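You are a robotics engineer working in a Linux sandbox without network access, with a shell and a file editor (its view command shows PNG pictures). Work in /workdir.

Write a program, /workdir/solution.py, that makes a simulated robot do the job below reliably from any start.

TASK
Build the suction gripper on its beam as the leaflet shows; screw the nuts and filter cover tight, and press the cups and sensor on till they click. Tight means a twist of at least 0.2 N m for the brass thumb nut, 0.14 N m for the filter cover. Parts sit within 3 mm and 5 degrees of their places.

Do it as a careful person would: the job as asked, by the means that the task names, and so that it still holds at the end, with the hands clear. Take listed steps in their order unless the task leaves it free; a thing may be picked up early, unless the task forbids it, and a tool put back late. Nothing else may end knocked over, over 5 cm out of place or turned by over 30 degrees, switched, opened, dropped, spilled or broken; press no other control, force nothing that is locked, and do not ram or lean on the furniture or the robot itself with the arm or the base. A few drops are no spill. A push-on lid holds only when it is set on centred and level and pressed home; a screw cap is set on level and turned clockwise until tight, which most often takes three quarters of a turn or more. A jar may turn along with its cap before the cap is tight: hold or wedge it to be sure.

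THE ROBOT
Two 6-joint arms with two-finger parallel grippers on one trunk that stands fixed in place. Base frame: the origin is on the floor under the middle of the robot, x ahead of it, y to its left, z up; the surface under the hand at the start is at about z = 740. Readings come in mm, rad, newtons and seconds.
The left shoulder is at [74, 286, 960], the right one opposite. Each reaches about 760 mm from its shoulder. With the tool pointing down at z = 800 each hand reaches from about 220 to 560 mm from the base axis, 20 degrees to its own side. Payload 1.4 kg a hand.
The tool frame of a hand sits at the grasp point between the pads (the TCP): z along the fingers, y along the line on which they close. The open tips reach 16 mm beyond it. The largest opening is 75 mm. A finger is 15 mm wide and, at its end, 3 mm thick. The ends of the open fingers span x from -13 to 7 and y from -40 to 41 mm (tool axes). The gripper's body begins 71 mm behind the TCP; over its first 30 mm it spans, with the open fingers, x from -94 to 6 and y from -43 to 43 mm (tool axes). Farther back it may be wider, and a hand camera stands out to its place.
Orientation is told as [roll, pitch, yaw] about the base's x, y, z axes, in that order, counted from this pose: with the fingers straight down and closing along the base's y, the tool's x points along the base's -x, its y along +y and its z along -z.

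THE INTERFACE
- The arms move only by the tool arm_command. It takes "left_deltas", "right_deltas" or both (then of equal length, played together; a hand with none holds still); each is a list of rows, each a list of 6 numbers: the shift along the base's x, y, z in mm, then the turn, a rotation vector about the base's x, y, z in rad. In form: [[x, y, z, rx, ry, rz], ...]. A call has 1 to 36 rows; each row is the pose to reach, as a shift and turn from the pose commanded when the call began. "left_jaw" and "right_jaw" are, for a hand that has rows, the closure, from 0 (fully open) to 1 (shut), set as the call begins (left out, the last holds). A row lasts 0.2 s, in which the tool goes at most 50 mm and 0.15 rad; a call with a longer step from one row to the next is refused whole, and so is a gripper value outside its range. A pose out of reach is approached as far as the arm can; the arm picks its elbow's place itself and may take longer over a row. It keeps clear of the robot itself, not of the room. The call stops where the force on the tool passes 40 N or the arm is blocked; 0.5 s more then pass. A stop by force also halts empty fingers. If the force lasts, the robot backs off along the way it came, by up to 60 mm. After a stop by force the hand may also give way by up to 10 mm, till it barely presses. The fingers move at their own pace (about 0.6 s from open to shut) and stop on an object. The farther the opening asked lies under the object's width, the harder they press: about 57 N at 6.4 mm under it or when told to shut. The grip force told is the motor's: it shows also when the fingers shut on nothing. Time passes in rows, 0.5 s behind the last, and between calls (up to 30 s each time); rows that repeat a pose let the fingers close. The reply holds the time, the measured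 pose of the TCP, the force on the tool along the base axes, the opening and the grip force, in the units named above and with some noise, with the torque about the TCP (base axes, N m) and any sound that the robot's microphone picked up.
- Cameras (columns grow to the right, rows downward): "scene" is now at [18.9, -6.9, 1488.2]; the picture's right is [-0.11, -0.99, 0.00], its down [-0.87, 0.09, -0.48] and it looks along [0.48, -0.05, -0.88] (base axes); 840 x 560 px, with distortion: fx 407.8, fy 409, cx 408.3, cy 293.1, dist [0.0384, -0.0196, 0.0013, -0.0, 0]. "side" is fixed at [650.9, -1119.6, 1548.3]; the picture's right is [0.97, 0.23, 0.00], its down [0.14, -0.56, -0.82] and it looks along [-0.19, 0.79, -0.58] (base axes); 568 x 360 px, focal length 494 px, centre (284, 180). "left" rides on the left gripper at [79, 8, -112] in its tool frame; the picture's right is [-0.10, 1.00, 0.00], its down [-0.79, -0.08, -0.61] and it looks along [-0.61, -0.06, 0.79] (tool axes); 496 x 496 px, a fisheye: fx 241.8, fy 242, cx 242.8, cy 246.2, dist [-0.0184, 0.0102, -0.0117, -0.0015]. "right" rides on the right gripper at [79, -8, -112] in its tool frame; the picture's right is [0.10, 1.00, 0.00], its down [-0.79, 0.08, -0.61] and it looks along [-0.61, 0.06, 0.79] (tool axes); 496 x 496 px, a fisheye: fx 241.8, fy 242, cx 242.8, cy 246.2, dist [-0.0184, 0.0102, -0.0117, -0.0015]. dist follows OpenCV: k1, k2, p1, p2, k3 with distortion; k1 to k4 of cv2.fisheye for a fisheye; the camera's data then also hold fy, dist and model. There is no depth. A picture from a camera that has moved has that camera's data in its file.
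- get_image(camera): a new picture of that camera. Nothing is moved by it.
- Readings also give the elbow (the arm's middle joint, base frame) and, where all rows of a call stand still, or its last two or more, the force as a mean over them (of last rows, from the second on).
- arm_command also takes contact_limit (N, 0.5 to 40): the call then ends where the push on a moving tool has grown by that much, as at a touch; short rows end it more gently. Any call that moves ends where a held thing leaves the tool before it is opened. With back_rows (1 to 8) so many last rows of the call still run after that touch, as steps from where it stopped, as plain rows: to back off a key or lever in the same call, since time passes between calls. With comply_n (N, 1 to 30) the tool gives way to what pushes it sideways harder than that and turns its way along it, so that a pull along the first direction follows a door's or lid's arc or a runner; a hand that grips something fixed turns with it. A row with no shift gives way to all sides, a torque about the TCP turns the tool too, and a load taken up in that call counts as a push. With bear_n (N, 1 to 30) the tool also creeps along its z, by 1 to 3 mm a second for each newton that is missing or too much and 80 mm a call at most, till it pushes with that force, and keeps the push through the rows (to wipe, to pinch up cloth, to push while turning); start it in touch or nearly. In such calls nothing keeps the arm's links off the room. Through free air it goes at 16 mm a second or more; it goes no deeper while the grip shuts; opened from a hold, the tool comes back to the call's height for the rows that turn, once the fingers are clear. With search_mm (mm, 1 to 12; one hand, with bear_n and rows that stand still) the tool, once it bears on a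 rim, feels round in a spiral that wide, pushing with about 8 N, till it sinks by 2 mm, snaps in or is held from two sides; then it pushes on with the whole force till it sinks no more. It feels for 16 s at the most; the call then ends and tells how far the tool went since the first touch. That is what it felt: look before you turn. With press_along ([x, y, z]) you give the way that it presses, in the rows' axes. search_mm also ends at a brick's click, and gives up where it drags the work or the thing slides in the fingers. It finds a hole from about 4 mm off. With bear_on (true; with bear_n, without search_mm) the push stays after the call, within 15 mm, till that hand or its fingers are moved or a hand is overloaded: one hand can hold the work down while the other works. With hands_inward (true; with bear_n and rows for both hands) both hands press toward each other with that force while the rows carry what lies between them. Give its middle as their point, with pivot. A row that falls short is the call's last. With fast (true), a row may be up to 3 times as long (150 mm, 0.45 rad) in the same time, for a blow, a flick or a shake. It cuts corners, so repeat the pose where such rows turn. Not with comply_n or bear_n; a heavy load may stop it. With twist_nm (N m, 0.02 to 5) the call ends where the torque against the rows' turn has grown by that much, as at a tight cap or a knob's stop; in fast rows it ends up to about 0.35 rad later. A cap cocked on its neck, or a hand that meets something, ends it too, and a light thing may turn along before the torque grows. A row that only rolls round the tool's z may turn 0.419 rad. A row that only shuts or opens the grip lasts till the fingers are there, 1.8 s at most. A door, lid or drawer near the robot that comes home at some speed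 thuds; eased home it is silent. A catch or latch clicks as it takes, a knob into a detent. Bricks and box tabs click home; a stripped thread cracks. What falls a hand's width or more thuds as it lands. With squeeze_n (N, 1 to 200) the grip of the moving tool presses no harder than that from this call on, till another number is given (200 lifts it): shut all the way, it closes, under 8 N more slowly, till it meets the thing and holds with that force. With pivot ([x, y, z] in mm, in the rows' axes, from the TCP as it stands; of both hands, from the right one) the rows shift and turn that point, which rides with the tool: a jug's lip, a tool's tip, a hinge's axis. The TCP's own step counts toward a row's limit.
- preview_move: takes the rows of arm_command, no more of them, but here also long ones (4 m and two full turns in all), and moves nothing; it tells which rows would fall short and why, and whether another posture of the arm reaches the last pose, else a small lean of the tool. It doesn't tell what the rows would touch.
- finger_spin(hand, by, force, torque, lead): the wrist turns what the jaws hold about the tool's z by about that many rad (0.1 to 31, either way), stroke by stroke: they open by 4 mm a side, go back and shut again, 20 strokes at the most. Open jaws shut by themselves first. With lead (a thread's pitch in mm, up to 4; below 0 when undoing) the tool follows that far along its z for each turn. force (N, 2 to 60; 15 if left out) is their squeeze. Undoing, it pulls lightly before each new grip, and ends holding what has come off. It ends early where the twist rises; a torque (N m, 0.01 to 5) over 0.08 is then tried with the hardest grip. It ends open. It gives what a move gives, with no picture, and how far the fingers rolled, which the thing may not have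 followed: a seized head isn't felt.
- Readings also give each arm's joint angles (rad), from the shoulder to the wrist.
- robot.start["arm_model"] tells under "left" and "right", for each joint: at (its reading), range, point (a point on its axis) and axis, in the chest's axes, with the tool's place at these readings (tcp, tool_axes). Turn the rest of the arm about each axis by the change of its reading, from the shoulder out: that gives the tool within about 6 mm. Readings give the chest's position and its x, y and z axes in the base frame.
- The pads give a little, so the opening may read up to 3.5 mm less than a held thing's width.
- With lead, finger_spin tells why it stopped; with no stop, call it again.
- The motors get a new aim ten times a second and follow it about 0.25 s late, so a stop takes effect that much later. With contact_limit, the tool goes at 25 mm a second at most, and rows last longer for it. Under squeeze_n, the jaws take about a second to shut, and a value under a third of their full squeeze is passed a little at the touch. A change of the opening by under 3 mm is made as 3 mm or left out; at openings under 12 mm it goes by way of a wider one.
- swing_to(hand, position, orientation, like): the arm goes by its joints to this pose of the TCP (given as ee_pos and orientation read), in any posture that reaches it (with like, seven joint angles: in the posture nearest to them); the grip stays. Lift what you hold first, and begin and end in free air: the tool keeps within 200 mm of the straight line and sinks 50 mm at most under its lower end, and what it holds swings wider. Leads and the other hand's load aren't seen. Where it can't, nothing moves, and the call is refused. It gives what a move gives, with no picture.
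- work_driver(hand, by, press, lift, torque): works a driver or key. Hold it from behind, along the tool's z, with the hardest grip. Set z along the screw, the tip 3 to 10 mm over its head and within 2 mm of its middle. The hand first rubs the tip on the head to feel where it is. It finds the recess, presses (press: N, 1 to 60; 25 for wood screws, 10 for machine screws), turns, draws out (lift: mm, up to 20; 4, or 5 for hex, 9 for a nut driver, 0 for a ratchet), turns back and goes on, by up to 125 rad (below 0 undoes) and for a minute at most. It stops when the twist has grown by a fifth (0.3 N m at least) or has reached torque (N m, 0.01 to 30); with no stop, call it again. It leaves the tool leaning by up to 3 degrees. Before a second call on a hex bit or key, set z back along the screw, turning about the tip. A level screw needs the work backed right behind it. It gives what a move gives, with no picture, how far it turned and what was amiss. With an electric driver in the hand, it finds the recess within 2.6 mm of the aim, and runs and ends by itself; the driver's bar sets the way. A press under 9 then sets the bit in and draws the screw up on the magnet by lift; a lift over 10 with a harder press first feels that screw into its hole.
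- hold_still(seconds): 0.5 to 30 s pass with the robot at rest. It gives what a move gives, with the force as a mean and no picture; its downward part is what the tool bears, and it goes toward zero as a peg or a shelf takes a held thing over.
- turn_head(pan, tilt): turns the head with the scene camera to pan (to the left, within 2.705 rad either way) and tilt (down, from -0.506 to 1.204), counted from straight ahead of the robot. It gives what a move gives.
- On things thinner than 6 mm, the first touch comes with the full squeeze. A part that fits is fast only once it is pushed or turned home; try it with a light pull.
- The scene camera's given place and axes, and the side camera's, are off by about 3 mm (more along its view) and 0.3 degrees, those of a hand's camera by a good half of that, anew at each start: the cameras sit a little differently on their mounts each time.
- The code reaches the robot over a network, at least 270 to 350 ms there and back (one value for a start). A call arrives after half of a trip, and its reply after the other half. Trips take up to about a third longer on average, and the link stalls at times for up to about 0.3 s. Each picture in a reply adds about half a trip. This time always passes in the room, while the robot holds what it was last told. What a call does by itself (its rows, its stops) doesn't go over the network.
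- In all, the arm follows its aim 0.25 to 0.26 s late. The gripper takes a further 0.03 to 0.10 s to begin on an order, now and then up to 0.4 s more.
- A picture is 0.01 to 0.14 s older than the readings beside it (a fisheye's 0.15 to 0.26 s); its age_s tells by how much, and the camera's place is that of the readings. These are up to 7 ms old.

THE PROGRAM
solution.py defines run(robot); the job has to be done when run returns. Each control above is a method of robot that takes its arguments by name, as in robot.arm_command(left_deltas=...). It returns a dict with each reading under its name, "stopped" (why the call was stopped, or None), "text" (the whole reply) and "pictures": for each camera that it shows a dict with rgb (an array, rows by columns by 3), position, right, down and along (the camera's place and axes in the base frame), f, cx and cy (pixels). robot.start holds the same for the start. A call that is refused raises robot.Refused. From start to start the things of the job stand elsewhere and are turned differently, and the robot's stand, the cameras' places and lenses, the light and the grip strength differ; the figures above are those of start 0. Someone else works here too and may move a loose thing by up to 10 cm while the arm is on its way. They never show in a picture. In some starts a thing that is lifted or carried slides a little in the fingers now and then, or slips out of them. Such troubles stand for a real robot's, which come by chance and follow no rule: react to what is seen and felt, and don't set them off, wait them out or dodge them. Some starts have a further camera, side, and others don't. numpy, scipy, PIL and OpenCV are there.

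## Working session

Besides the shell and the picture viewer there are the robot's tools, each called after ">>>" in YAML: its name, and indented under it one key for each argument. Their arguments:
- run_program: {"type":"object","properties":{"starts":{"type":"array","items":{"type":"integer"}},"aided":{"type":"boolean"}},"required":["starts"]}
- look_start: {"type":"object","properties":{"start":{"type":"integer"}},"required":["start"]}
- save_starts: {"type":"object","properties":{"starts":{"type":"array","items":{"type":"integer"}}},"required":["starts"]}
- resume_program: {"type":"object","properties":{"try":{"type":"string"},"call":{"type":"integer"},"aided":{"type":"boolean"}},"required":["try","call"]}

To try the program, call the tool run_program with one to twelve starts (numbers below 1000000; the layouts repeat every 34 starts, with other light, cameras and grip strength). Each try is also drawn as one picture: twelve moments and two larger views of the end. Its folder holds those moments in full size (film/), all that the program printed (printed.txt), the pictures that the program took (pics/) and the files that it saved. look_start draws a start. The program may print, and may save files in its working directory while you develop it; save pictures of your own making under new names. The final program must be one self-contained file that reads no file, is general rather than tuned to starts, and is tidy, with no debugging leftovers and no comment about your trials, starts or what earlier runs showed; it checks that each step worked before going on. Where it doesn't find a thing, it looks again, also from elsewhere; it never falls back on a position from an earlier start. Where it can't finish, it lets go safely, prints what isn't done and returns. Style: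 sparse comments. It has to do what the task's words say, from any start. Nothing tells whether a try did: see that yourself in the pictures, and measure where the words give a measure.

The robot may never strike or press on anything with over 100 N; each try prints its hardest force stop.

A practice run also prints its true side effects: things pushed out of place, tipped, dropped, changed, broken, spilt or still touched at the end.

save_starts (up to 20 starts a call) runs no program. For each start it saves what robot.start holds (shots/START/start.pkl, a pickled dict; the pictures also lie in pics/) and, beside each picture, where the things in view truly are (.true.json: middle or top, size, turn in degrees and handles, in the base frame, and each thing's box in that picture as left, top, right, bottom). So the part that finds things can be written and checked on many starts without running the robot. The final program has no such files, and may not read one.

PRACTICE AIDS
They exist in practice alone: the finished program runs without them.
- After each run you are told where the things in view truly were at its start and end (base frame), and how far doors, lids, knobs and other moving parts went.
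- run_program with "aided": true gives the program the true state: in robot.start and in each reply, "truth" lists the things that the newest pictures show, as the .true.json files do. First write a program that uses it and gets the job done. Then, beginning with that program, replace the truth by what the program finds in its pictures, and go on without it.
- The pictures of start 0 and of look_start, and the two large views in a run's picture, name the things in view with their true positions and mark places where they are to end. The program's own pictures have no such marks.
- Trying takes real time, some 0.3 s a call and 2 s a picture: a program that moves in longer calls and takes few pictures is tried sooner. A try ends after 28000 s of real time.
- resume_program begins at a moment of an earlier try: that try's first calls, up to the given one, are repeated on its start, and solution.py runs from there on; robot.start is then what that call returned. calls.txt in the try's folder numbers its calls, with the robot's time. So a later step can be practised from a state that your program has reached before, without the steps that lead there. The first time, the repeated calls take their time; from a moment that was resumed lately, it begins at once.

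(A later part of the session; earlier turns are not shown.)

```bash
cd /workdir; cat src/40_world*
```

```text
# ---------------------------------------------------------------- the table

CELL = 2.5
GRID = np.stack(np.meshgrid(np.arange(100, 1020, CELL), np.arange(-620, 620, CELL), indexing="ij"), -1)
PLATFORM = 168, 865     # front edge and top of the platform that carries the arms
OTHER, WOOD, GREY, GOLD, RED, BLUE = range(6)
KINDS_BY_TINT = {BLUE: ["cross arm"], GOLD: ["nut", "sensor"], RED: ["cup"], GREY: ["cover", "filter"]}
TILTS = {"nut": (45, 90, 135), "cup": (80,), "filter": (90,), "cover": (90,)}


def cells(X):
    ij = np.clip(np.round((X[..., :2] - GRID[0, 0]) / CELL).astype(int), 0, np.array(GRID.shape[:2]) - 1)
    return ij[..., 0], ij[..., 1]


def disc(radius):
    n = int(radius / CELL + 0.5)
    return (np.hypot(*np.mgrid[-n:n + 1, -n:n + 1]) * CELL <= radius + 0.5).astype(np.uint8)


def tint_of(colour):
    r, g, b = np.moveaxis(colour, -1, 0)
    rules = [(r > 1.6 * g + 4, RED), (b > 1.5 * r + 6, BLUE), ((g > 1.6 * b + 4) & (r > g), GOLD),
             (b > 0.84 * r, GREY), (g > 70, WOOD)]
    return np.select(*zip(*rules), OTHER).astype(np.uint8)


class Level:
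    """What some views show at each cell of a level, apart from the bodies already known."""

    def __init__(self, views, height, area, known, top):
        self.views, self.area = views, area
        self.points = np.c_[GRID[area], np.full(area.sum(), TABLE + height)]
        self.tints, self.greens, self.weights = [], [], []
        for view in views:
            uv = np.zeros(GRID.shape)
            uv[area] = view.project(self.points)
            colour = sample(view.image, uv)[area]
            self.tints.append(tint_of(colour))
            self.greens.append(colour[:, 1].copy())
            D = self.points - view.eye
            far, ground = norm(D, axis=1), self.points - D * (height - 1) / D[:, 2:]
            self.weights.append(view.shows(self.points) * np.minimum(280 / far, 1.4)**3 * (far < 560) * top[cells(ground)])
        self.doubt = 0.02 + 0.12 * sum(self.weights)
        self.explain(known)

    def explain(self, bodies):
        for view, tints, greens, weights in zip(self.views, self.tints, self.greens, self.weights):
            k = np.flatnonzero(weights)
            D = self.points[k] - view.eye
            depth, colour, who = cast(bodies, view.eye, unit(D))
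            k, far, depth, colour = (a[who != -1] for a in (k, norm(D, axis=1), depth, colour))
            alike = (tints[k] != GREY) | ((greens[k] > 0.58 * colour[:, 1]) & (greens[k] < 1.25 * colour[:, 1]))
            weights[k[(depth < far) | ((tint_of(colour) == tints[k]) & alike)]] = 0

    def share(self, tint):
        votes = np.zeros(self.area.shape, np.float32)
        votes[self.area] = sum(w * (t == tint) for t, w in zip(self.tints, self.weights)) / (sum(self.weights) + self.doubt)
        return votes


def find_rectangle(votes, width, length, yaws, rim=8):
    """The rectangle that stands out best from its rim: how well, and its pose on the table."""
    n = int((np.hypot(width, length) / 2 + rim) / CELL) + 1
    spots, best = np.moveaxis(np.mgrid[-n:n + 1, -n:n + 1], 0, -1) * CELL, (-1, None)
    for yaw in yaws:
        out = (abs(spots @ rz(yaw)[:2, :2]) - [width / 2, length / 2]).max(-1)
        inner = np.clip(0.5 - out / CELL, 0, 1)
        ring = np.clip(0.5 - (out - rim) / CELL, 0, 1) - inner
        merit = cv2.filter2D(votes, -1, inner / inner.sum() - 0.7 * ring / ring.sum(), borderType=cv2.BORDER_CONSTANT)
        ij = np.unravel_index(merit.argmax(), merit.shape)
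        if merit[ij] > best[0]:
            best = merit[ij], pose(rz(yaw), (*GRID[ij], TABLE))
    return best


def draw(heights, body):
    """Raises a height map to the top of each of the body's solids."""
    for solid in body.shape.solids:
        X = apply(body.T, solid.hull)
        lo, hi = cells(X.min(0) - CELL), cells(X.max(0) + CELL)
        patch = heights[lo[0]:hi[0] + 1, lo[1]:hi[1] + 1]
        outline = cv2.convexHull(np.round((X[:, :2] - GRID[lo])[:, ::-1] / CELL * 16).astype(np.int32))
        inside = cv2.fillConvexPoly(np.zeros(patch.shape, np.uint8), outline, 1, shift=4) > 0
        patch[inside] = np.maximum(patch[inside], X[:, 2].max())


class World:
    def __init__(self, beam):
        self.beam, self.seats = beam, seats_on(beam)
        self.plates, self.leaflet, self.loose, self.blobs = [], [], [], []
        self.top, self.wall = np.ones(GRID.shape[:2], bool), np.inf

    @property
    def fitted(self):
        return [seat for seat in self.seats if seat.filled]

    @property
    def bars(self):
        return [seat for seat in self.fitted if seat.kind == "cross arm"]

    @property
    def marks(self):
        """The things whose places are known best."""
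        return [self.beam] + [seat for seat in self.seats if seat.fast and seat.kind in ("cross arm", "nut")]

    def bodies(self, *without):
        return [b for b in [self.beam] + self.plates + self.leaflet + self.loose + self.fitted if b not in without]

    def around(self, body, reach=150):
        return [b for b in self.bodies(body) if norm(b.centre - body.centre) < b.shape.radius + body.shape.radius + reach]

    def missing(self, kind):
        return max(NEEDED[kind] - sum(p.kind == kind for p in self.loose + self.fitted), 0)

    def ground(self):
        """Heights of the table, the robot's own platform and the leaflet."""
        heights = np.where(GRID[..., 0] < PLATFORM[0], PLATFORM[1], TABLE).astype(np.float32)
        heights[GRID[..., 0] < 108] = 1000
        for body in self.leaflet:
            foot = (GRID - body.p[:2]) @ rz(yaw_of(body.T))[:2, :2]
            under = (foot[..., 0] > -3) & (abs(foot[..., 1]) < body.shape.hull[:, 1].max() + 3)
            heights[under] += np.minimum((foot[under, 0] + 3) * np.tan(LEAFLET_SLOPE), 270)
        return heights

    def map_table(self, views):
        """Finds the table's top, the leaflet and the plates."""
        everywhere = np.ones(GRID.shape[:2], bool)
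        level = Level(views, 1, everywhere, [self.beam], everywhere)
        wood, grey = level.share(WOOD), level.share(GREY)
        _, labels, stats, _ = cv2.connectedComponentsWithStats(cv2.erode((wood > 0.5).astype(np.uint8), disc(4)))
        outline = cv2.findNonZero((labels == 1 + stats[1:, cv2.CC_STAT_AREA].argmax()).astype(np.uint8))
        self.top = cv2.dilate(cv2.fillConvexPoly(np.zeros(wood.shape, np.uint8), cv2.convexHull(outline), 1), disc(4)) > 0
        self.wall = GRID[self.top][:, 1].max()
        foot = np.minimum(np.roll(grey, -2, 0), np.roll(wood, 3, 0)) * (abs(GRID[..., 0] - self.beam.p[0] - 150) < 120)
        merit, T = find_rectangle(foot, 8, 420, rad(np.arange(-20, 20.1, 0.5)))
        note('leaflet',merit,T[:3,3])
        self.leaflet = [Body(LEAFLET, T @ pose(ry(-LEAFLET_SLOPE), (-4, 0, 0)))] if merit > 0.25 else []
        votes, self.plates = Level(views, PLATE_TOP, self.top, [self.beam] + self.leaflet, self.top).share(GREY), []
        for shape in PLATES:
            merit, T = find_rectangle(votes, *np.ptp(shape.hull, axis=0)[:2], rad(np.arange(0, 180, 3)))
            if merit > 0.5:
                plate = Body(shape, T)
                locate(self.best_views(views, plate.centre, 4), plate, self.bodies(), [2, 2, 0.01, 1e-4, 1e-4, 0.03], (4, 3, 2))
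                self.plates.append(plate)
                footprint = np.zeros_like(votes)
                draw(footprint, plate)
                votes[footprint > 0] = 0

    def best_views(self, views, point, count):
        """The nearest views with a free sight of the point, from different sides."""
        ring = point + corners((-12, 12), (-12, 12), (0, 8))
        known, ranked, chosen = self.bodies(), [], []
        for view in views:
            far = norm(ring - view.eye, axis=1)
            clear = view.shows(ring) & (cast(known, view.eye, unit(ring - view.eye))[0] > far - 10)
            if clear.mean() > 0.6:
                ranked.append((clear.mean()**2 / far.mean(), view))
        while ranked and len(chosen) < count:
            ranked.sort(key=lambda r: r[0])
            chosen.append(ranked.pop()[1])
            way = unit(chosen[-1].eye - point)
            ranked = [(w * min(1, 0.55 + 0.6 * norm(unit(v.eye - point) - way)), v) for w, v in ranked]
        return chosen

    def resting(self, kind, R, xy, floor=0):
        """A part turned by R with its middle over xy: on the table or a plate, or on a higher floor."""
        shape = SHAPES[kind]
        on_plate = any(p.shape.distance(apply(inv(p.T), [[*xy, TABLE + 4]]))[0] < 0 for p in self.plates)
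        z = TABLE + (floor or PLATE_TOP * on_plate) - (shape.hull @ R[2]).min()
        return Part(kind, pose(R, (*(xy - R[:2] @ shape.centre), z)))

    def guesses(self, kind, xy, yaw, usual, floor):
        """Ways in which a part may rest, each with the spread of its fit."""
        flat, turning, free = [5, 5, 0.01, 1e-4, 1e-4, 1e-4], [5, 5, 0.01, 1e-4, 1e-4, 0.2], [5, 5, 2, 0.15, 0.15, 0.25]
        ways = [rz(a) for a in np.arange(12) * np.pi / 6]
        if kind == "cross arm":
            turns = [(rz(yaw), turning)] if usual else [(rz(yaw) @ ry(rad(a)), free) for a in (90, -90, 110, -110)]
        elif kind == "sensor":
            faces = (ry(np.pi / 2), np.eye(3), rx(np.pi)) if usual else (rx(np.pi / 2),)
            turns = [(R @ face, turning) for face in faces for R in ways[:6 if abs(face[2, 2]) > 0.5 else 12]]
        elif usual:
            turns = [(np.eye(3), flat)] + [(rx(np.pi), flat)] * (kind in ("nut", "cup"))
        else:
            turns = [(R @ ry(rad(a)), free) for a in TILTS[kind] for R in ways] + [(rx(np.pi), flat)] * (kind == "cover")
        return [(self.resting(kind, R, xy, floor), spread) for R, spread in turns]

    def identify(self, views, kinds, xy, yaw, floor):
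        """The kind and pose that best explain the edges round a spot: score and part."""
        views = self.best_views(views, np.r_[xy, TABLE + floor + 12], 3)
        others = [b for b in self.bodies() if norm(b.centre[:2] - xy) < b.shape.radius + 150]
        best = (0.0, None)
        for usual in (True, False):
            for kind in kinds if best[0] < 0.7 else ():
                tried = [(locate(views[:1], part, others, spread, (6, 4, 3, 2)), part, spread)
                         for part, spread in self.guesses(kind, xy, yaw, usual, floor)]
                for _, part, spread in sorted(tried, key=lambda t: -t[0])[:6]:
                    locate(views[::-1], part, others, spread, (4, 3, 2))
                    score = locate(views, part, others, np.minimum(spread, [1, 1, 1, 0.05, 0.05, 0.05]), (3, 2))
                    score -= 0.1 * (not usual or part.T[2, 2] < -0.9) + 0.06 * max(abs(self.support_gap(part, others)) - 1.5, 0)
                    best = max(best, (score, part), key=lambda b: b[0])
        return best

    @staticmethod
    def support_gap(part, others):
        """How far a part floats over what is under and round it; below 0 where it overlaps."""
        X = apply(part.T, np.vstack([part.shape.hull, part.shape.centre]))
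        return min([X[:, 2].min() - TABLE] + [b.shape.distance(apply(inv(b.T), X)).min() for b in others])

    def search(self, views):
        """Adds the parts that the views show and that are not yet known, on the table and on the work."""
        (taken, work), self.blobs = np.zeros((2, *self.top.shape), np.float32), []
        for body in self.leaflet:
            draw(taken, body)
        draw(work, self.beam)
        top = cv2.erode(self.top.astype(np.uint8), disc(3)) > 0
        area = top & (cv2.dilate(taken, disc(6)) == 0) & (work == 0) & (GRID[..., 0] < 860)
        for body in self.bars:
            draw(work, body)
        found = self.search_level(Level(views, 12, area, self.bodies(), top), KINDS_BY_TINT)
        if self.missing("filter") or self.missing("cover"):
            found += self.search_level(Level(views, 22, area, self.bodies(), top), [GREY])
        for floor in (BEAM_TOP, BEAM_TOP - BAR_FOOT + BAR_TOP) if self.bars else ():
            area = cv2.dilate((abs(work - TABLE - floor) < 1).astype(np.uint8), disc(8)) > 0
            tints = [tint for tint in (GOLD, RED) if any(map(self.missing, KINDS_BY_TINT[tint]))]
            found += self.search_level(Level(views, floor + 9, area, self.bodies(), top), tints, floor) if tints else []
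        return found

    def search_level(self, level, tints, floor=0):
        taken, spot, found = np.zeros(GRID.shape[:2], np.float32), disc(7), []
        for part in self.loose:
            draw(taken, part)
        for tint in tints:
            kinds, untried = KINDS_BY_TINT[tint], (cv2.dilate(taken, disc(4)) == 0).astype(np.float32)
            for _ in range(NEEDED[kinds[0]] + 5):
                votes = level.share(tint) * untried
                dense = cv2.filter2D(votes, -1, spot / spot.sum())
                if dense.max() < (0.4 if tint == GREY else 0.5) or (tint == GREY and not any(map(self.missing, kinds))):
                    break
                if tint == BLUE:
                    merit, T = find_rectangle(votes, 22, 140, rad(np.arange(0, 180, 6)))
                    xy, yaw = T[:2, 3], yaw_of(T)
                    if merit < 0.3:
                        break
                else:
                    xy, yaw = GRID[np.unravel_index(dense.argmax(), dense.shape)], 0.0
                    for _ in range(4):
                        w = (votes > 0.6 * dense.max()) * (norm(GRID - xy, axis=-1) < 24) + 1e-12
                        xy = np.tensordot(w, GRID, 2) / w.sum()
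                score, part = self.identify(level.views, kinds, xy, yaw, floor)
                note('  blob', kinds, floor, xy, float(dense.max()), score, part and (part.kind, part.centre.round(1), round(np.degrees(tilt_of(part.T)))))
                untried[norm(GRID - xy, axis=-1) < 20] = 0
                if part and score + 0.4 * dense.max() > (0.62 if self.missing(part.kind) and not floor else 0.75):
                    part.score = score
                    self.loose.append(part)
                    found.append(part)
                    level.explain([part])
                else:
                    self.blobs.append((score + 0.4 * dense.max(), kinds, xy))
        return found

    def suspects(self):
        """Spots of the right colour for a missing part at which the last search made out nothing."""
        blobs = sorted(self.blobs, key=lambda blob: -blob[0])
        return [xy for merit, kinds, xy in blobs if merit > 0.33 and any(map(self.missing, kinds))]

    def absent(self, view, part, fit):
        """Whether a view shows plainly that the part is not where it was."""
        if fit.count < 15 or fit.score > 0.4:
            return False
        points = apply(fit.D @ part.T, part.shape.centre + 0.6 * (part.shape.edges(UP)[0] - part.shape.centre))
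        points = points[view.shows(points)]
        _, colour, who = cast([part.moved(fit.D)] + self.around(part), view.eye, unit(points - view.eye))
        if (who == 0).sum() < 20:
            return False
        seen = sample(view.image, view.project(points[who == 0])[None])[0]
        agree = np.mean(tint_of(seen) == tint_of(colour[who == 0]))
        note('   absent?', part.kind, part.centre, fit.score, fit.count, agree)
        return agree < (0.7 if fit.score < 0.08 else 0.5)

    def recheck(self, view, point, without):
        """Forgets the parts near a point that have been moved, and returns them."""
        near = [p for p in self.loose if p is not without and norm(p.centre - point) < 130 + p.shape.radius]
        spread = [2.5, 2.5, 1.0, 1e-4, 1e-4, 0.03]
        gone = [p for p in near if self.absent(view, p, view.fit([p], self.around(p), spread, (5, 3, 2), p.centre))]
        self.loose = [p for p in self.loose if p not in gone]
        return gone
```

```bash
cd /workdir; sed -n 1,400p src/60_job.py
```

```text
# ---------------------------------------------------------------- the job

SQUEEZE = {"cross arm": 200, "nut": 30, "cup": 200, "filter": 15, "cover": 25, "sensor": 45}
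CUP_HOLD = 20.5     # opening that holds a cup without closing its bore
# Height over the seat on top of the pin, the drop that tells it has entered, the push and the turns to feel with.
Feel = namedtuple("Feel", "rise drop force angles")
FEEL = {
    "cross arm": Feel(STUD_TOP - BEAM_TOP, 5.0, 3, (0.2, -0.2, 0.1, 0)),
    "nut": Feel(12.5, 3.0, 3, (0.2, -0.15, 0.2, 0)),
    "cup": Feel(NIPPLE_TOP - NIPPLE_FOOT, 2.6, 0, ()),
    "filter": Feel(FILTER_PIN - FILTER_SEAT, 2.5, 3, (0.15, -0.15, 0)),
    "cover": Feel(FILTER_SEAT - COVER_SEAT, -1.5, 3, (0.2, -0.2, 0)),
    "sensor": Feel(SENSOR_PIN - BEAM_TOP, 3.0, 3, (0.07, -0.07, 0.04, 0)),
}
LOOSE_HEIGHT = {"cross arm": 2, "nut": 9, "cup": 6.5, "filter": 2.5, "cover": 9, "sensor": 4.5}   # when just set on
TIGHT = {"nut": 0.2, "cover": 0.14}


class Search:
    """Where a hole may lie from where it is seen, along and across the hand's heading; each miss narrows it."""

    STEP = 0.125
    OFFSETS = np.stack(np.meshgrid(np.arange(-5, 5.1, STEP), np.arange(-3, 3.1, STEP), indexing="ij"), -1)

    def __init__(self, middle, spread, reach):
        self.odds, self.reach = (1 + norm((self.OFFSETS - middle) / spread, axis=-1)**2 / 4)**-3, reach

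    def aim(self):
        return self.OFFSETS[lowest_index(-gaussian_filter(self.odds, 0.7 * np.array(self.reach) / self.STEP))]

    def miss(self, offset):
        self.odds *= 1 - 0.8 * np.exp(-norm((self.OFFSETS - offset) / self.reach, axis=-1)**4)


class Job:
    def __init__(self, robot):
        self.robot, self.arms, self.world = robot, [Arm(robot, name) for name in SIDE], None
        self.unparked, self.active = list(self.arms), None
        self.held = self.hold = self.hold_doubt = self.handle = None
        self.bias, self.sought, self.last_seen, self.attempt = {}, 0, None, None

    # ---- moving

    def park(self, arm):
        target = tool_pose(PARK * [1, -SIDE[arm.name], 1], 0, 0.1)
        if self.world is None:
            arm.glide(target)
        else:
            self.fly(arm, target)
        self.unparked.remove(arm)

    def travel(self, arm, target, opening=None):
        for other in [other for other in self.unparked if other is not arm]:
            self.park(other)
        self.unparked, self.active = [arm], arm
        self.fly(arm, target, opening)

    def approach(self, arm, point, heading, lean):
        """Notes what is being tried, so that another way is preferred if it fails."""
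        self.attempt = arm, (point, heading, lean)

    def fly(self, arm, target, opening=None):
        """Lifts the hand, swings it over whatever lies between and lowers it to the target."""
        start, centre, relief = arm.tool, shoulder(arm.name), Relief(self.world)
        cloud = hand_cloud(arm.name, round(max(arm.opening, opening or 0)))
        if self.held:
            cloud = np.vstack([cloud, apply(self.hold, self.held.shape.edges(UP)[0])])
        a, b = (bearing(T[:3, 3] - centre) for T in (start, target))
        A, B, step = turned(start, -a, centre), turned(target, -b, centre), gap(start, target)
        turn = yaw_of(B) - yaw_of(A)
        shares = np.linspace(0, 1, int(max(norm(step[:3]) / 25, norm(step[3:]) / 0.1, abs(turn) / 0.1)) + 2)
        path = np.array([self.reachable(arm, turned(blend(A, B, t, turn), a + t * (b - a), centre), cloud) for t in shares])
        need = maximum_filter1d(path[:, 2, 3] + 16 - relief.headroom(path, cloud), 5)
        need = np.minimum(np.maximum.accumulate(need), np.maximum.accumulate(need[::-1])[::-1])
        path = [self.reachable(arm, raised(T, max(z - T[2, 3], 0)), cloud) for T, z in zip(path, need)]
        if path[0][2, 3] > start[2, 3] + 8:
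            arm.glide(raised(start, min(25, path[0][2, 3] - start[2, 3])), path[0], speed=110, free=False)
        if path[-1][2, 3] > target[2, 3] + 8:
            arm.glide(*path[1:], opening=opening)
            arm.glide(target, speed=110)
        else:
            arm.glide(*path[1:-1], target, opening=opening)

    def reachable(self, arm, T, cloud):
        """The pose, moved off the wall and toward or from the shoulder as far as it has to be."""
        T = shifted(T, [0, min(self.world.wall - 12 - apply(T, cloud)[:, 1].max(), 0), 0])
        way = unit((T[:3, 3] - shoulder(arm.name)) * [1, 1, 0])
        shifts = np.arange(0, 150, 3).repeat(2) * np.tile([-1, 1], 50)
        poses = shifted(np.tile(T, (len(shifts), 1, 1)), np.outer(shifts, way))
        return poses[np.minimum(arm.slack(poses), 0.12).argmax()]

    def rise(self, arm, height, opening=None, ahead=0.0):
        cloud, start = hand_cloud(arm.name, round(arm.opening)), arm.tool
        arm.glide(shifted(start, [ahead, 0, height / 2]), self.reachable(arm, shifted(start, [ahead, 0, height]), cloud),
                  speed=60, opening=opening, free=False)
        if height > 15 and arm.tool[2, 3] < start[2, 3] + 0.35 * height:
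            raise Trouble(f"the {arm.name} hand is held down")

    # ---- looking

    def follow(self):
        if self.held:
            self.held.T = self.active.tool @ self.hold

    def look(self, arm):
        view = arm.picture()
        view.balance(self.world.beam.p)
        self.follow()
        C0 = view.C
        marks = self.world.marks
        view.score = arm.calibrate(view, marks, self.world.bodies(*marks) + [self.held] * bool(self.held))
        note('look', arm.name, view.score, deg(gap(C0, view.C)))
        self.follow()
        return view

    def find_beam(self):
        score, beam = find_beam(View(self.robot.start["pictures"]["scene"]))
        for pan in (0.0, -0.3, 0.3):
            if score > 0.45:
                break
            for arm in list(self.unparked):
                self.park(arm)
            self.robot.turn_head(pan=pan, tilt=1.0)
            score, beam = find_beam(View(self.robot.get_image(camera="scene")["pictures"]["scene"]))
        note('beam', score, beam and beam.p)
        if score < 0.35:
            raise Trouble("the beam was not found")
        return beam

    def survey(self, shift=0.0):
        """Pictures of the whole table from both hands."""
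        views, beam = [], self.world.beam.p
        for arm in sorted(self.arms, key=lambda arm: arm not in self.unparked):
            side = -SIDE[arm.name]
            stations = [(-150, 170, 960, -0.2, 5), (-190, 310, 940, 0, -8), (-190, 80, 940, -0.3, -8), (-50, 170, 900, -0.9, 25),
                        (-40, 170, 900, 0.6, 25), (10, 310, 920, 0, 12), (0, 90, 910, -0.4, 15)]
            for x, y, z, heading, lean in stations:
                poses = [tool_pose((beam[0] + x, beam[1] + side * y, z), side * (heading + shift), rad(more))
                         for more in range(lean, 50, 3)]
                self.travel(arm, next((T for T in poses if arm.slack(T) > 0.3), max(poses, key=arm.slack)), 75)
                view = self.look(arm)
                snap('survey', view, [self.world.beam])
                view = view if view.score else self.look(arm)
                if view.score:
                    views.append(view)
        if len(views) < 4:
            raise Trouble("the hands' cameras do not find the beam")
        return views

    def begin(self):
        beam = self.find_beam()
        for arm in self.arms:
            score, seat = arm.seat_camera(View(self.robot.start["pictures"][arm.name]))
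            note('seat', arm.name, score)
            arm.seat = seat if score > 0.35 else arm.seat
        if self.arms[0] in self.unparked:
            self.park(self.arms[0])
        self.world = World(beam)
        views = self.survey()
        self.world.map_table(views)
        self.world.search(views)

    def inspect(self, point):
        """Close pictures of a place from three sides."""
        relief, views = Relief(self.world), []
        point = np.r_[point[:2], TABLE + 125]
        tables = [(rate(arm, relief, point, HEADINGS, [75]) + 0.5 * (arm is not self.active), arm) for arm in self.arms]
        costs, arm = min(tables, key=lambda table: table[0].min())
        while not np.isfinite(costs.min()) and point[0] > 200:
            point = point - [25, 0, 0]
            costs = rate(arm, relief, point, HEADINGS, [75])
        costs = costs + 2 * lean_cost(LEANS + rad(18))
        for _ in range(3):
            i, k = lowest_index(costs)
            if np.isfinite(costs[i, k]):
                self.travel(arm, grasp_pose(point, HEADINGS[i], LEANS[k]), 75)
                views.append(self.look(arm))
                snap('inspect', views[-1], self.world.loose + self.world.fitted, self.world.bodies())
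            costs = costs + 10 * np.exp(-(wrap(HEADINGS - HEADINGS[i]) / rad(40))**2)[:, None]
        return views

    def find_missing(self, kind):
        """Looks for lost parts: where one was last seen, then all over the table."""
        def lost():
            return sum(map(self.world.missing, NEEDED))

        def lacking():
            return lost() > self.sought or not any(part.kind == kind for part in self.world.loose)

        if lacking() and self.last_seen is not None:
            self.look_closer(self.inspect(self.last_seen))
        for shift in (0.3, -0.3):
            if lacking():
                self.world.search(self.survey(shift))
            for spot in self.world.suspects()[:2]:
                if lacking():
                    self.look_closer(self.inspect(spot))
        for part in [part for part in self.world.loose if not part.inspected and (part.score < 0.35 or not part.upright)]:
            views, part.inspected = self.inspect(part.centre), True
            self.world.loose.remove(part)
            if not any(norm(found.centre - part.centre) < 30 for found in self.look_closer(views)):
                self.world.loose += [part] * bool(self.world.missing(part.kind))
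        self.sought, self.last_seen = lost(), None

    def look_closer(self, views):
        found = self.world.search(views)
        for part in found:
            part.inspected = True
        return found

    def refit(self, arm, view, part):
        """Fits a loose part anew in a view, or gives it up as lost."""
        S = np.diag([part.doubt, part.doubt, 0.1] + [1e-4 if part.upright else 0.03] * 2
                    + [1e-4 if part.upright and part.kind in ROUND else 0.03 * part.doubt])**2
        S[:3, :3] += arm.doubt_at(view, part.centre)
        others = self.world.around(part)
        fit = view.fit([part], others, S, (6, 4, 3, 2, 2), part.centre)
        S[:2, :2] += 25 * np.eye(2)
        for shift in [0 * UP] + [9 * rz(angle)[:, 0] for angle in HEADINGS[::8]]:
            if fit.score < (0.3 if shift.any() else 0.55):
                wide = view.fit([part], others, S, (14, 10, 6, 4, 3, 2, 2), part.centre, np.r_[shift, 0, 0, 0])
                fit = wide if wide.score > fit.score + 0.12 else fit
        note('  refit', part.kind, fit.score, int(fit.count), deg(fit.x), part.centre)
        snap('refit', view, [part.moved(fit.D)], others)
        if self.world.absent(view, part, fit) or (fit.score < 0.2 and fit.count > 40 and not part.inspected):
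            self.lose(part)
        if fit.score > 0.25 and fit.count > 15:
            part.T, part.doubt = fit.D @ part.T, min(part.doubt, 0.8)
        if self.turn_over(view, part, fit):
            raise Moved(f"the {part.kind} lies the other way up")

    def turn_over(self, view, part, fit):
        """Takes a part to lie end for end if that suits the view far better. Returns whether it does."""
        if fit.score > 0.5 or part.kind in ("cross arm", "filter"):
            return False
        other = part.flipped
        spread = [2, 2, 1.5] + [0.02 if part.upright else 0.1] * 3
        flip = view.fit([other], self.world.around(part), spread, (6, 4, 3, 2, 2), other.centre)
        note('  flipped?', flip.score, int(flip.count))
        if flip.score < max(fit.score + 0.2, 0.5) or flip.count < 40:
            return False
        part.T = flip.D @ other.T
        return True

    def lose(self, part):
        self.world.loose.remove(part)
        self.last_seen = part.centre
        raise Moved(f"the {part.kind} is not where it was")

    def sight(self, arm, seat=None):
        """Measures how the held part sits in the fingers, and where a cup's pin is. Returns the view."""
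        view, part = self.look(arm), self.held
        others, R, across = self.world.around(part), np.kron(np.eye(2), arm.tool[:3, :3]), arm.tool[:3, 1]
        slips = np.array([np.r_[0.7 * UP, 0, 0, 0], np.r_[0.3 * across, 0, 0, 0], np.r_[0, 0, 0, 0.012 * across]])
        S = R @ self.hold_doubt @ R.T + slips.T @ slips + np.diag([0.08] * 3 + [0.003] * 3)**2
        # A cup's size in the picture tells its range poorly, and shows it too far when seen from the side.
        ray = np.r_[unit(part.centre - view.eye), 0, 0, 0] * (part.kind == "cup")
        blur, too_far = 3.0**2 * np.outer(ray, ray), ray * np.interp(-ray[2], [0.36, 0.54, 0.7], [3.3, 2.2, 0.3])
        seen = [Body(IN_HAND[part.kind], part.T)]
        fit = view.fit(seen, others, S + blur, (5, 3, 3, 2), part.centre)
        note('  held', part.kind, fit.score, int(fit.count), deg(fit.x), arm.opening, 'range', ray @ (fit.x - too_far), ray[2])
        if fit.score < (0.72 if part.kind == "cup" else 0.55):
            wide = S + np.diag([1.5] * 3 + [0.02] * 3)**2 + (slips.T * [20, 1, 200]) @ slips
            starts = [np.r_[0, 0, dz, turn * across] for dz in (0, -4, 4) for turn in (0, -0.15, 0.15)]
            slid = max((view.fit(seen, others, wide + blur, (10, 7, 5, 3, 3, 2), part.centre, x) for x in starts),
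                       key=lambda f: f.score)
            note('  slid?', slid.score, int(slid.count), deg(slid.x))
            if slid.score > max(fit.score + 0.12, 0.45):
                fit, S = slid, wide
        snap('held', view, [part.moved(fit.D)], others)
        if self.world.absent(view, part, fit):
            self.held, self.last_seen = None, part.centre if arm.slip is None else arm.slip
            raise Moved(f"the {part.kind} is not in the fingers")
        if fit.score > 0.25:
            W = np.linalg.inv(S + blur)
            part.T = twist(S @ W @ (fit.x - too_far), part.centre) @ part.T
            S = S - S @ (W - W @ np.linalg.solve(fit.info + W, W)) @ S
        flipped = self.turn_over(view, part, fit)
        self.hold, self.hold_doubt, arm.slip = inv(arm.tool) @ part.T, R.T @ S @ R, None
        if flipped:
            raise Moved(f"the {part.kind} is held the other way up")
        if seat is not None and seat.kind == "cup":
            pin, ray = Body(PIN, pose(None, seat.home[:3, 3])), unit(seat.home[:3, 3] - view.eye)
            pin_fit = max((view.fit([pin], [part], [1.0] * 3 + [1e-4] * 3, (4, 3, 3), start=np.r_[side * across, 0, 0, 0])
                           for side in (0, -1.5, 1.5)), key=lambda f: f.score)
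            note('  pin', pin_fit.score, int(pin_fit.count), pin_fit.x[:3] @ rz(yaw_of(arm.tool)))
            if pin_fit.score > 0.55 and pin_fit.count > 8:
                seat.T = shifted(seat.home, pin_fit.x[:3] - ray * (ray @ pin_fit.x[:3]))
        return view

    def touch(self, arm, error):
        """Corrects the hold from a touch that shows the held part to be so much higher than it was thought."""
        up = np.r_[arm.tool[2, :3], 0, 0, 0]
        gain = self.hold_doubt @ up / (up @ self.hold_doubt @ up + 0.5**2)
        self.hold = twist(gain * error, apply(self.hold, self.held.shape.centre)) @ self.hold
        self.hold_doubt = self.hold_doubt - np.outer(gain, up @ self.hold_doubt)

    def measure(self, arm, seat):
        """Fits a part that was set on its seat. Returns its height over the seat, or None where it isn't there."""
        view, others = self.look(arm), self.world.around(seat)
        spread = [0.6, 0.6, 3, 0.04, 0.04, 1e-4 if seat.kind in ROUND else 0.03]
        if seat.kind == "cross arm":
            spread[3:5] = 0.02, 0.02
        starts = [np.r_[0, 0, dz, 0, 0, 0] for dz in (0, -3, 3)]
        fit = max((view.fit([seat], others, spread, (5, 3, 2, 2), start=x) for x in starts), key=lambda f: f.score)
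        snap('measure', view, [seat.moved(fit.D)], others)
        note('  measure', seat.kind, fit.score, int(fit.count), deg(gap(seat.home, fit.D @ seat.T)))
        if self.world.absent(view, seat, fit) or (fit.score < 0.25 and fit.count > 40):
            return None
        seat.T = fit.D @ seat.T if fit.score > 0.25 else seat.T
        return seat.p[2] - seat.home[2, 3]

    # ---- handling

    def review(self, arm, part):
        """Looks at a part that the hand is about to touch, and at its neighbours."""
        view = self.look(arm)
        self.refit(arm, view, part)
        for gone in self.world.recheck(view, part.centre, part):
            self.last_seen = gone.centre
            raise Moved("a part nearby has been moved")

    def drag(self, plan):
        """Slides a part over the table under the shut fingertips."""
        part, arm, local = plan.part, plan.arm, plan.point - plan.part.centre

        def above(height):
            return grasp_pose(part.centre + local + UP * height, plan.heading, plan.lean, NAIL, plan.roll)

        self.approach(arm, plan.point, plan.heading, plan.lean)
        arm.failures.append(self.attempt[1])
        self.travel(arm, self.reachable(arm, above(45), hand_cloud(arm.name, 40)), 40)
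        for height in (18, 0):
            self.review(arm, part)
            arm.glide(above(height), speed=50, opening=None if height else 0)
        arm.settle(above(0), (1.5, 1.5, 2, 0.05), NAIL, 3)
        note('over', deg(gap(above(0), arm.tool)), true_of(part))
        arm.drag(apply(arm.tool, NAIL), plan.shift, 5)
        note('dragged', deg(gap(above(0), arm.tool)), arm.force)
        part.T = shifted(part.T, plan.shift)
        self.world.loose.remove(part)
        self.last_seen = part.centre
        self.rise(arm, 40)

    def pick(self, move):
        part, arm, handle = move.part, move.hold.arm, move.hold.handle

        def grasp():
            point, headings = closings(part, handle)
            return grasp_pose(point, headings[abs(wrap(headings - move.heading)).argmin()], move.lean)

        def in_sight(height):
            eye = (raised(grasp(), height) @ arm.mount)[:3, 3]
            return np.mean(cast([part] + self.world.around(part), eye, unit(inner - eye))[2] == 0)

        inner = apply(part.T, part.shape.centre + 0.7 * (part.shape.hull - part.shape.centre))
        heights = [h for h in (45, 65, 85, 105) if h == 45 or arm.slack(raised(grasp(), h)) > 0.06]
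        over = max(heights, key=lambda h: min(in_sight(h), 0.75))
        cloud = hand_cloud(arm.name, round(move.hold.opening))
        self.approach(arm, move.hold.point, move.heading, move.lean)
        self.travel(arm, self.reachable(arm, raised(grasp(), over), cloud), move.hold.opening)
        for height in (13, 0):
            before = part.centre
            self.review(arm, part)
            if norm(part.centre - before) > 4 and Relief(self.world, [part]).clearance(grasp()[None], cloud)[0] < 1.5:
                raise Moved(f"no room for the fingers at the {part.kind}")
            lead = [raised(grasp(), min(over - 5, 40))] if norm(part.centre - before) > 3 and height else []
            arm.glide(*lead, raised(grasp(), height), speed=80 if height else 50)
        if arm.settle(grasp(), (1.0, 1.0, 0.8, 0.02), GRIP) > 5:
            raise Trouble(f"the hand does not get to the {part.kind}")
        note('at grasp', deg(gap(grasp(), arm.tool)))
        soft = part.kind == "cup"
        arm.grip(CUP_HOLD if soft else 0, 6, squeeze_n=SQUEEZE[part.kind])
        for _ in range(3):
            if soft and abs(arm.opening - CUP_HOLD + 0.2) > 0.45:
                arm.grip(CUP_HOLD + 7)
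                arm.grip(CUP_HOLD, 5)
        note('closed', arm.opening, arm.reply[arm.name + '_grip_force'], true_of(part))
        if arm.reply[arm.name + "_grip_force"] > 25 if soft else not handle.width - 4.5 < arm.opening < handle.width + 3:
            arm.grip(move.hold.opening)
            part.doubt = 4.0
            raise Trouble(f"the fingers did not take the {part.kind}")
        self.world.loose.remove(part)
        self.held, self.handle, self.hold = part, handle, self.squared(part, handle, inv(arm.tool) @ part.T)
        self.hold_doubt, arm.slip = np.diag([1.4, 0.8, 1.2, 0.02, 0.025, 0.02])**2, None

    @staticmethod
    def squared(part, handle, hold):
        """A part's pose in the tool's axes once the fingers have centred it and turned it square."""
        R, point = hold[:3, :3], apply(hold, handle.point)
        if handle.axis is None:
            R = expm(-np.arcsin(R[1, 2]) * unit(np.cross(R[:, 2], [0, 1, 0]))) @ R
            R = R @ rz(np.arctan2(-R[1, 0], R[1, 1])) if part.kind in ROUND else R
        else:
            across = R[:, handle.axis] * np.sign(R[1, handle.axis])
            R = expm(np.cross(across, [0, 1, 0])) @ R
        return pose(R, point * [1, 0, 1] - R @ handle.point)
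```

```bash
cd /workdir; sed -n 400,800p src/60_job.py
```

```text
    def release(self, arm, opening):
        arm.relax()
        self.follow()
        self.held = None
        arm.grip(opening, 4)

    def put(self, move):
        arm, part = move.hold.arm, self.held

        def goal(height):
            T = grasp_pose(np.r_[move.spot, TABLE], move.end_heading, move.end_lean)
            lowest = min(apply(T @ self.hold, part.shape.hull)[:, 2].min(), apply(T, hand_cloud(arm.name, 30))[:, 2].min() - 1)
            return raised(T, TABLE + height - lowest)

        self.approach(arm, move.spot, move.end_heading, move.end_lean)
        self.travel(arm, goal(20))
        self.sight(arm)
        arm.glide(goal(2.5), speed=50)
        arm.settle(goal(2), (3, 3, 1, 0.05), GRIP, 3)
        arm.send(arm.dip_commands(apply(arm.tool, GRIP), 3))
        note('put', apply(arm.tool @ self.hold, part.shape.hull)[:, 2].min(), arm.force)
        self.release(arm, move.hold.opening)
        R = part.T[:3, :3]
        if part.kind in ROUND and abs(R[2, 2]) < 0.7:
            R = rz(bearing(R[:, 2])) @ ry(rad(84 if part.kind == "cup" else 90))
        else:
            k = abs(R[2]).argmax()
            axis = np.cross(R[:, k] * np.sign(R[2, k]), UP)
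            R = expm(unit(axis) * np.arcsin(norm(axis))) @ R
        swing = 0.6 * (R - part.T[:3, :3]) @ part.shape.centre
        part = self.world.resting(part.kind, R, (part.centre + swing)[:2])
        part.doubt = 3.0
        self.world.loose.append(part)
        self.rise(arm, 40)
        self.refit(arm, self.look(arm), part)
        part.doubt, part.inspected = 2.5, not part.upright

    def goal(self, move, height, offset=(0, 0)):
        """The tool's pose that has the held part over its seat, offset along and across the heading."""
        seat, grip = move.seat, inv(self.hold)
        if seat.kind in ROUND:
            S = pose(rz(move.end_heading - yaw_of(grip)), seat.p)
        else:
            S = min((seat.T @ pose(rz(turn)) for turn in (0, np.pi)), key=lambda S: abs(wrap(yaw_of(S @ grip) - move.end_heading)))
        return shifted(S @ grip, rz(move.end_heading) @ [*offset, height])

    @property
    def foot(self):
        return apply(self.active.tool, self.hold[:3, 3])

    def standing(self, move):
        """The held part's foot from its seat: along the heading, across it and up."""
        return (self.foot - move.seat.p) @ rz(move.end_heading)

    def tap(self, move, offset):
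        """Lowers a cup on its pin by the shoulder alone. Returns where it came down, or None if it went on."""
        arm, top = move.hold.arm, FEEL["cup"].rise - 0.4
        slant = arm.slant(self.foot)
        for _ in range(4):
            hover = self.goal(move, top + 4, offset + 4 * slant)
            if abs(heading_and_lean(hover)[1] - move.end_lean) > rad(11):
                raise Moved("the cup has turned in the fingers")
            arm.settle(hover, (0.45, 0.18, 2.0, 0.035), self.hold[:3, 3], 4, slant)
            self.sight(arm, move.seat)
            *over, height = self.standing(move)
            tried = over - slant * (height - top)
            if (abs(tried - offset) < (0.65, 0.27)).all():
                break
        note('hover', offset, tried, self.standing(move), np.degrees(self.held.T[:3, 2] @ rz(move.end_heading))[:2], true_of(self.held))
        for depth, limit in ((height - top + 5.5, 4.3), (5.0, 5.6)):
            arm.send(arm.dip_commands(self.foot, depth))
            self.sight(arm, move.seat)
            stand, ray = self.standing(move), (self.foot - (arm.tool @ arm.mount)[:3, 3]) @ rz(move.end_heading)
            level = stand[2] - stand[0] * ray[2] / ray[0]      # errors of range cancel in this
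            note('TAP', offset, tried, stand, level, np.degrees(self.held.T[:3, 2] @ rz(move.end_heading))[:2], true_of(self.held))
            if level < limit and norm(stand[:2]) < 3:
                return None
            if level > 6.8 and stand[2] < top + 1.2:
                break
        if abs(stand[2] - top) < 2.5 and (level > 6.5 or abs(stand[0]) > 2):
            self.touch(arm, top - stand[2])
            tried = tried + (self.standing(move) - stand)[:2]
            note('touched', tried)
        self.lift_off(move)
        return tried

    def lift_off(self, move):
        arm = move.hold.arm
        for _ in range(3):
            short = FEEL[move.seat.kind].rise + 3 - self.standing(move)[2]
            if short > 1:
                arm.send(arm.dip_commands(self.foot, -short))
        arm.relax()

    def twirl(self, move, offset):
        """Works the held part onto its pin. Returns where it came down, or None if it went on."""
        arm, kind, feel = move.hold.arm, move.seat.kind, FEEL[move.seat.kind]

        def sunk(height):
            self.sight(arm)
            stand, tilt = self.standing(move), tilt_of(self.held.T)
            note('twirl', kind, stand, np.degrees(tilt), arm.force @ rz(move.end_heading), arm.opening, true_of(self.held))
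            return stand[2] < height and norm(stand[:2]) < 3.2 and tilt < 0.12

        if abs(heading_and_lean(self.goal(move, 0))[1] - move.end_lean) > rad(14):
            raise Moved(f"the {kind} has turned in the fingers")
        arm.glide(self.goal(move, feel.rise + 3.2, offset), speed=40)
        for again in (True, False):
            arm.settle(self.goal(move, feel.rise + 1.8, offset), (0.4, 0.35, 0.8, 0.02), self.hold[:3, 3], 5)
            if again:
                self.sight(arm)
        note('hover', offset, self.standing(move), np.degrees(self.held.T[:3, 2] @ rz(move.end_heading))[:2], true_of(self.held))
        arm.twirl(self.goal(move, feel.rise, offset), self.foot, 2.3, feel.force, feel.angles)
        note('read', self.standing(move))
        entered = sunk(feel.rise - feel.drop)
        if entered and kind in ("cross arm", "filter", "sensor"):
            for height, force in ((9, 4), (0, 4), (0, 7), (0, 12))[kind != "cross arm":]:
                if force < 10 or self.standing(move)[2] > LOOSE_HEIGHT[kind]:
                    arm.push(self.goal(move, height), self.foot, force)
                note('push', self.standing(move), arm.force @ rz(move.end_heading))
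            entered = sunk(LOOSE_HEIGHT[kind] + 1)
        if entered:
            return None
        self.rise(arm, max(feel.rise + 4 - self.standing(move)[2], 4))
        return offset - [0.4, 0]

    def insert(self, move):
        """Feels the held part onto its pin and lets it go there."""
        arm, seat, kind = move.hold.arm, move.seat, move.seat.kind
        seat.T, snaps, clear = seat.home, arm.snaps, 29 if kind == "cover" else FEEL[kind].rise
        self.approach(arm, seat.p, move.end_heading, move.end_lean)
        self.travel(arm, self.goal(move, clear + 14))
        self.check_base(self.sight(arm, seat), seat)
        if kind in ("cover", "cup"):
            arm.glide(self.goal(move, clear + 4.5, (0.8, 0)), speed=40)
            self.sight(arm, seat)
        if kind == "cover":
            arm.settle(self.goal(move, clear + 3), (0.8, 0.8, 1.5, 0.02), self.hold[:3, 3])
        bias = self.bias.setdefault((arm.name, kind), np.array([1.3 * (kind != "cup"), 0]))
        search = Search(bias, (0.9, 0.35), (1.0, 0.45)) if kind == "cup" else Search(bias, (1.6, 0.8), (1.4, 1.4))
        for _ in range(14 if kind == "cup" else 10):
            offset = search.aim()
            missed = self.tap(move, offset) if kind == "cup" else self.twirl(move, offset)
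            if missed is None:
                break
            search.miss(missed)
        else:
            raise Trouble(f"the {kind} does not find its pin")
        bias += 0.3 * (offset - bias)
        clicked = kind == "sensor" and (arm.snaps > snaps or arm.snap_down(self.foot))
        self.release(arm, self.handle.width + 12)
        seat.T, seat.filled = raised(seat.home, {"nut": 6, "cover": 6, "cup": 1.5, "sensor": 1.5 * (not clicked)}.get(kind, 0)), True
        self.rise(arm, 32)
        height = self.measure(arm, seat)
        if height is None or height > LOOSE_HEIGHT[kind] or tilt_of(seat.T) > (0.06 if kind == "cross arm" else 0.2):
            self.examine(seat)
        if clicked or kind in ("cross arm", "filter"):
            seat.T, seat.fast = seat.home, True

    def check_base(self, view, seat):
        """Makes sure that what a nut or the cover is to hold down is still there."""
        for base in self.world.fitted if seat.kind in TIGHT else ():
            if norm(base.p[:2] - seat.p[:2]) < 5:
                fit = view.fit([base], self.world.around(base) + [self.held], [1, 1, 1, 0.01, 0.01, 0.03], (4, 3, 2))
                note('  base', base.kind, fit.score, int(fit.count), deg(fit.x))
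                if fit.score < 0.2 and fit.count > 40:
                    base.fast = False
                    self.examine(base)
                    base.T, base.fast = base.home, True
                    raise Moved(f"the {base.kind} was in doubt")

    def examine(self, seat):
        """Looks at a doubtful part from all sides, and counts it loose or lost unless it sits on its seat."""
        views, others, tried = self.inspect(seat.p), self.world.around(seat), []
        for height in (0, 4, 8, FEEL[seat.kind].rise):
            part = Part(seat.kind, raised(seat.home, height))
            spread = [1.0, 1.0, 2.0, 0.05, 0.05, 1e-4 if seat.kind in ROUND else 0.04]
            locate(views, part, others, spread, (5, 3, 2))
            tried.append((locate(views, part, others, spread, (3, 2)), part))
        score, part = max(tried, key=lambda t: t[0])
        off = gap(seat.home, part.T)
        note('examine', seat.kind, score, deg(off))
        if score > 0.35 and off[2] < LOOSE_HEIGHT[seat.kind] and norm(off[:2]) < 2.5 and tilt_of(part.T) < 0.22 and seat.tries < 4:
            seat.T = part.T
            return
        seat.filled, seat.tries, seat.T, self.last_seen = False, 0, seat.home, seat.p
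        if score > 0.35:
            part.inspected = True
            self.world.loose.append(part)
        else:
            self.look_closer(views)
        raise Trouble(f"the {seat.kind} does not sit on its seat")

    def screw(self, seat):
        handle = HANDLES[seat.kind][0]
        opening, home = handle.width + 13, seat.home[:3, 3]
        arm, lean, first, last = Planner(self.world, self.arms).sweep(seat, opening)
        sweep, middle, feed = first - last, (first + last) / 2, (1.0 if seat.kind == "nut" else 1.6) / (2 * np.pi)
        note('screw', seat.kind, arm.name, np.degrees([lean, first, last]))

        def at(heading):
            return grasp_pose(home + UP * (height + handle.point[2]), heading, lean)

        def turn(to, opening, wait, force=0.0, **options):
            heading = middle + wrap(yaw_of(arm.tool) - middle)
            reply = arm.stroke(at(heading), home, to - heading, opening, wait, force, **options)
            return reply["stopped"], wrap(yaw_of(arm.tool) - middle) + middle - heading

        def measured():
            arm.grip(opening, 3)
            found = self.measure(arm, seat)
            if found is None:
                self.rise(arm, 35)
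                self.examine(seat)
            return np.clip(seat.p[2] - home[2], 0, 9)

        height, budget = np.clip(seat.p[2] - home[2], 0, 9), 12 * 2 * np.pi
        self.approach(arm, home, middle, lean)
        self.travel(arm, raised(at(first), 35), opening)
        height = measured()
        arm.glide(at(first), speed=50)
        arm.settle(at(first), point=GRIP)
        unseen = 0.0
        while budget > 0:
            stopped, angle = turn(last, 0, 5, 3 * (height > 4.5), squeeze_n=20, twist_nm=0.15)
            note('stroke', np.degrees(angle), (apply(arm.tool, GRIP) - home) @ rz(middle), arm.force, arm.twist_about(home), arm.opening, height)
            budget, unseen, height = budget - sweep, unseen - angle, max(height + feed * angle, 0)
            if stopped or unseen > (2.5 if height > 4.5 else 7):
                arm.relax()
                height, unseen = measured(), 0.0
            if stopped and height > 2.5:
                turn(middle, opening, 1)
                turn(first, 0, 5, squeeze_n=20)
            elif stopped:
                turn(min(middle + rad(25), first), opening, 1)
                arm.settle(at(yaw_of(arm.tool)), (0.7, 0.7, 1, 0.03), GRIP)
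                seat.fast = self.tighten(arm, home, 1.5 * TIGHT[seat.kind] + 0.13 + 0.15 * np.sin(abs(lean)))
                arm.relax()
                if seat.fast:
                    break
            turn(first, opening, 3)
        arm.grip(opening, 3)
        self.rise(arm, 32)
        height = self.measure(arm, seat)
        seat.fast = seat.fast and height is not None and height < 2.5
        if not seat.fast:
            self.examine(seat)
            raise Trouble(f"the {seat.kind} is not tight")
        seat.T = seat.home

    @staticmethod
    def tighten(arm, centre, torque):
        """Turns in small steps with the hardest grip. Returns whether the torque was reached."""
        arm.grip(0, 6, squeeze_n=200)
        start, twists = arm.tool, [0]
        for angle in rad(np.arange(4, 49, 4)):
            reply = arm.send(arm.commands_for([turned(start, -angle, centre)])[0] * 4)
            twists.append(arm.twist_about(centre))
            note('  tighten', np.degrees([angle, yaw_of(arm.tool) - yaw_of(start)]), twists[-1], arm.force, arm.opening)
            if reply["stopped"] or np.mean(twists[-2:]) > torque or twists[-1] > torque + 0.1:
                return not reply["stopped"]
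        return False

    def press(self, seat):
        """Presses a part home with the shut fingers."""
        top = seat.shape.hull[:, 2].max()
        arm, heading, lean = Planner(self.world, self.arms).stance(seat.home[:3, 3] + UP * top, seat)
        note('press', seat.kind, arm.name, np.degrees([heading, lean]))
        ahead, seat.tries = (1, -1, 3, 0)[seat.tries % 4], seat.tries + 1

        def above(height):
            point = np.r_[seat.home[:2, 3], seat.p[2] + top + height] + rz(heading)[:, 0] * ahead
            return grasp_pose(point, heading, lean, TIP)

        self.approach(arm, seat.p, heading, lean)
        self.travel(arm, above(18))
        arm.grip(0, 4, squeeze_n=10)
        self.look(arm)
        arm.glide(above(3), speed=40)
        arm.settle(above(2), (0.8, 0.6, 1, 0.03), TIP)
        note('above', (apply(arm.tool, TIP) - seat.home[:3, 3]) @ rz(heading), seat.p[2] - seat.home[2, 3])
        arm.send(arm.dip_commands(apply(arm.tool, TIP), 6))
        note('touch', (apply(arm.tool, TIP) - seat.home[:3, 3]) @ rz(heading))
        seat.fast = arm.snap_down(apply(arm.tool, TIP))
        self.rise(arm, 20)
        arm.grip(50, 3)
        seat.T = seat.home
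        height = self.measure(arm, seat)
        note('pressed', seat.fast, height, true_of(seat))
        if not seat.fast or height is None:
            seat.fast = False
            self.examine(seat)
            raise Trouble(f"the {seat.kind} did not click")
        seat.T = seat.home

    # ---- the whole

    def step(self, kind):
        """Does the next thing toward fitting all parts of a kind."""
        for part in [part for part in self.world.loose if part.centre[2] > TABLE + BEAM_TOP]:
            move = Planner(self.world, self.arms).clearing(part)
            if move.part is not None:
                return self.carry_out(move)
        for seat in self.world.fitted:
            if not seat.fast and seat.kind in TIGHT:
                return self.screw(seat)
            if not seat.fast and seat.kind in ("cup", "sensor"):
                return self.press(seat)
        self.find_missing(kind)
        parts = [part for part in self.world.loose if part.kind == kind]
        if not parts:
            raise Trouble(f"no {kind} was found")
        move = Planner(self.world, self.arms).next_move(kind)
        if move.part is None:
            self.lose(parts[0])
        return self.carry_out(move)

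    def carry_out(self, move):
        note('=====', describe(move))
        if isinstance(move, Drag):
            return self.drag(move)
        self.pick(move)
        return self.put(move) if move.seat is None else self.insert(move)

    def recover(self):
        """Lifts the hand clear and sets down what it still holds."""
        arm = self.active
        arm.unsettle(0.08)
        arm.relax()
        height, ahead = np.clip(900 - arm.tool[2, 3], 2, 30), 20 * (arm.tool[0, 3] < PLATFORM[0] + 60)
        try:
            self.rise(arm, height, ahead=ahead)
        except Trouble:
            self.last_seen, self.held = arm.tool[:3, 3], None
            arm.grip(min(arm.opening + 12, 75))
            self.rise(arm, height, ahead=ahead)
        if self.held:
            self.sight(arm)
            move = Planner(self.world, self.arms).unloading(arm, self.held, self.handle)
            if move.part is None:
                raise Trouble(f"no place for the {self.held.kind}")
            note('===== unload', describe(move))
            self.put(move)

    def build(self):
        self.begin()
        steps, setbacks, shaken = Counter(), Counter(), False
        while shaken or not all(seat.fast for seat in self.world.seats):
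            kind = next((seat.kind for seat in self.world.seats if not seat.fast), "sensor")
            steps[kind], self.attempt = steps[kind] + 1, None
            checkpoint(self, shaken)
            if steps[kind] > 50 + 12 * NEEDED[kind] or setbacks[kind] > 12 + 2 * NEEDED[kind]:
                raise Trouble(f"the {kind} takes too many tries")
            try:
                if shaken:
                    self.recover()
                else:
                    self.step(kind)
                shaken = False
            except (Trouble, self.robot.Refused) as trouble:
                note('TROUBLE', repr(trouble))
                setbacks[kind], shaken = setbacks[kind] + 1, True
                if self.attempt and not isinstance(trouble, Moved):
                    self.attempt[0].failures.append(self.attempt[1])

    def withdraw(self):
        """Lets go of anything held, low over the table, and takes the hands away."""
        for _ in range(3):
            try:
                if self.held:
                    self.recover()
                for arm in list(self.unparked):
                    self.park(arm)
                return
            except (Trouble, self.robot.Refused):
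                continue


def run(robot):
    robot = tap(robot)
    job = Job(robot)
    job = restored(job)
    try:
        job.build()
    except (Trouble, robot.Refused) as trouble:
        print("Stopped:", trouble)
    job.withdraw()
    left = [seat.kind for seat in job.world.seats if not seat.fast] if job.world else list(NEEDED)
    print("Not done: " + ", ".join(left) if left else "The suction gripper is built.")
```

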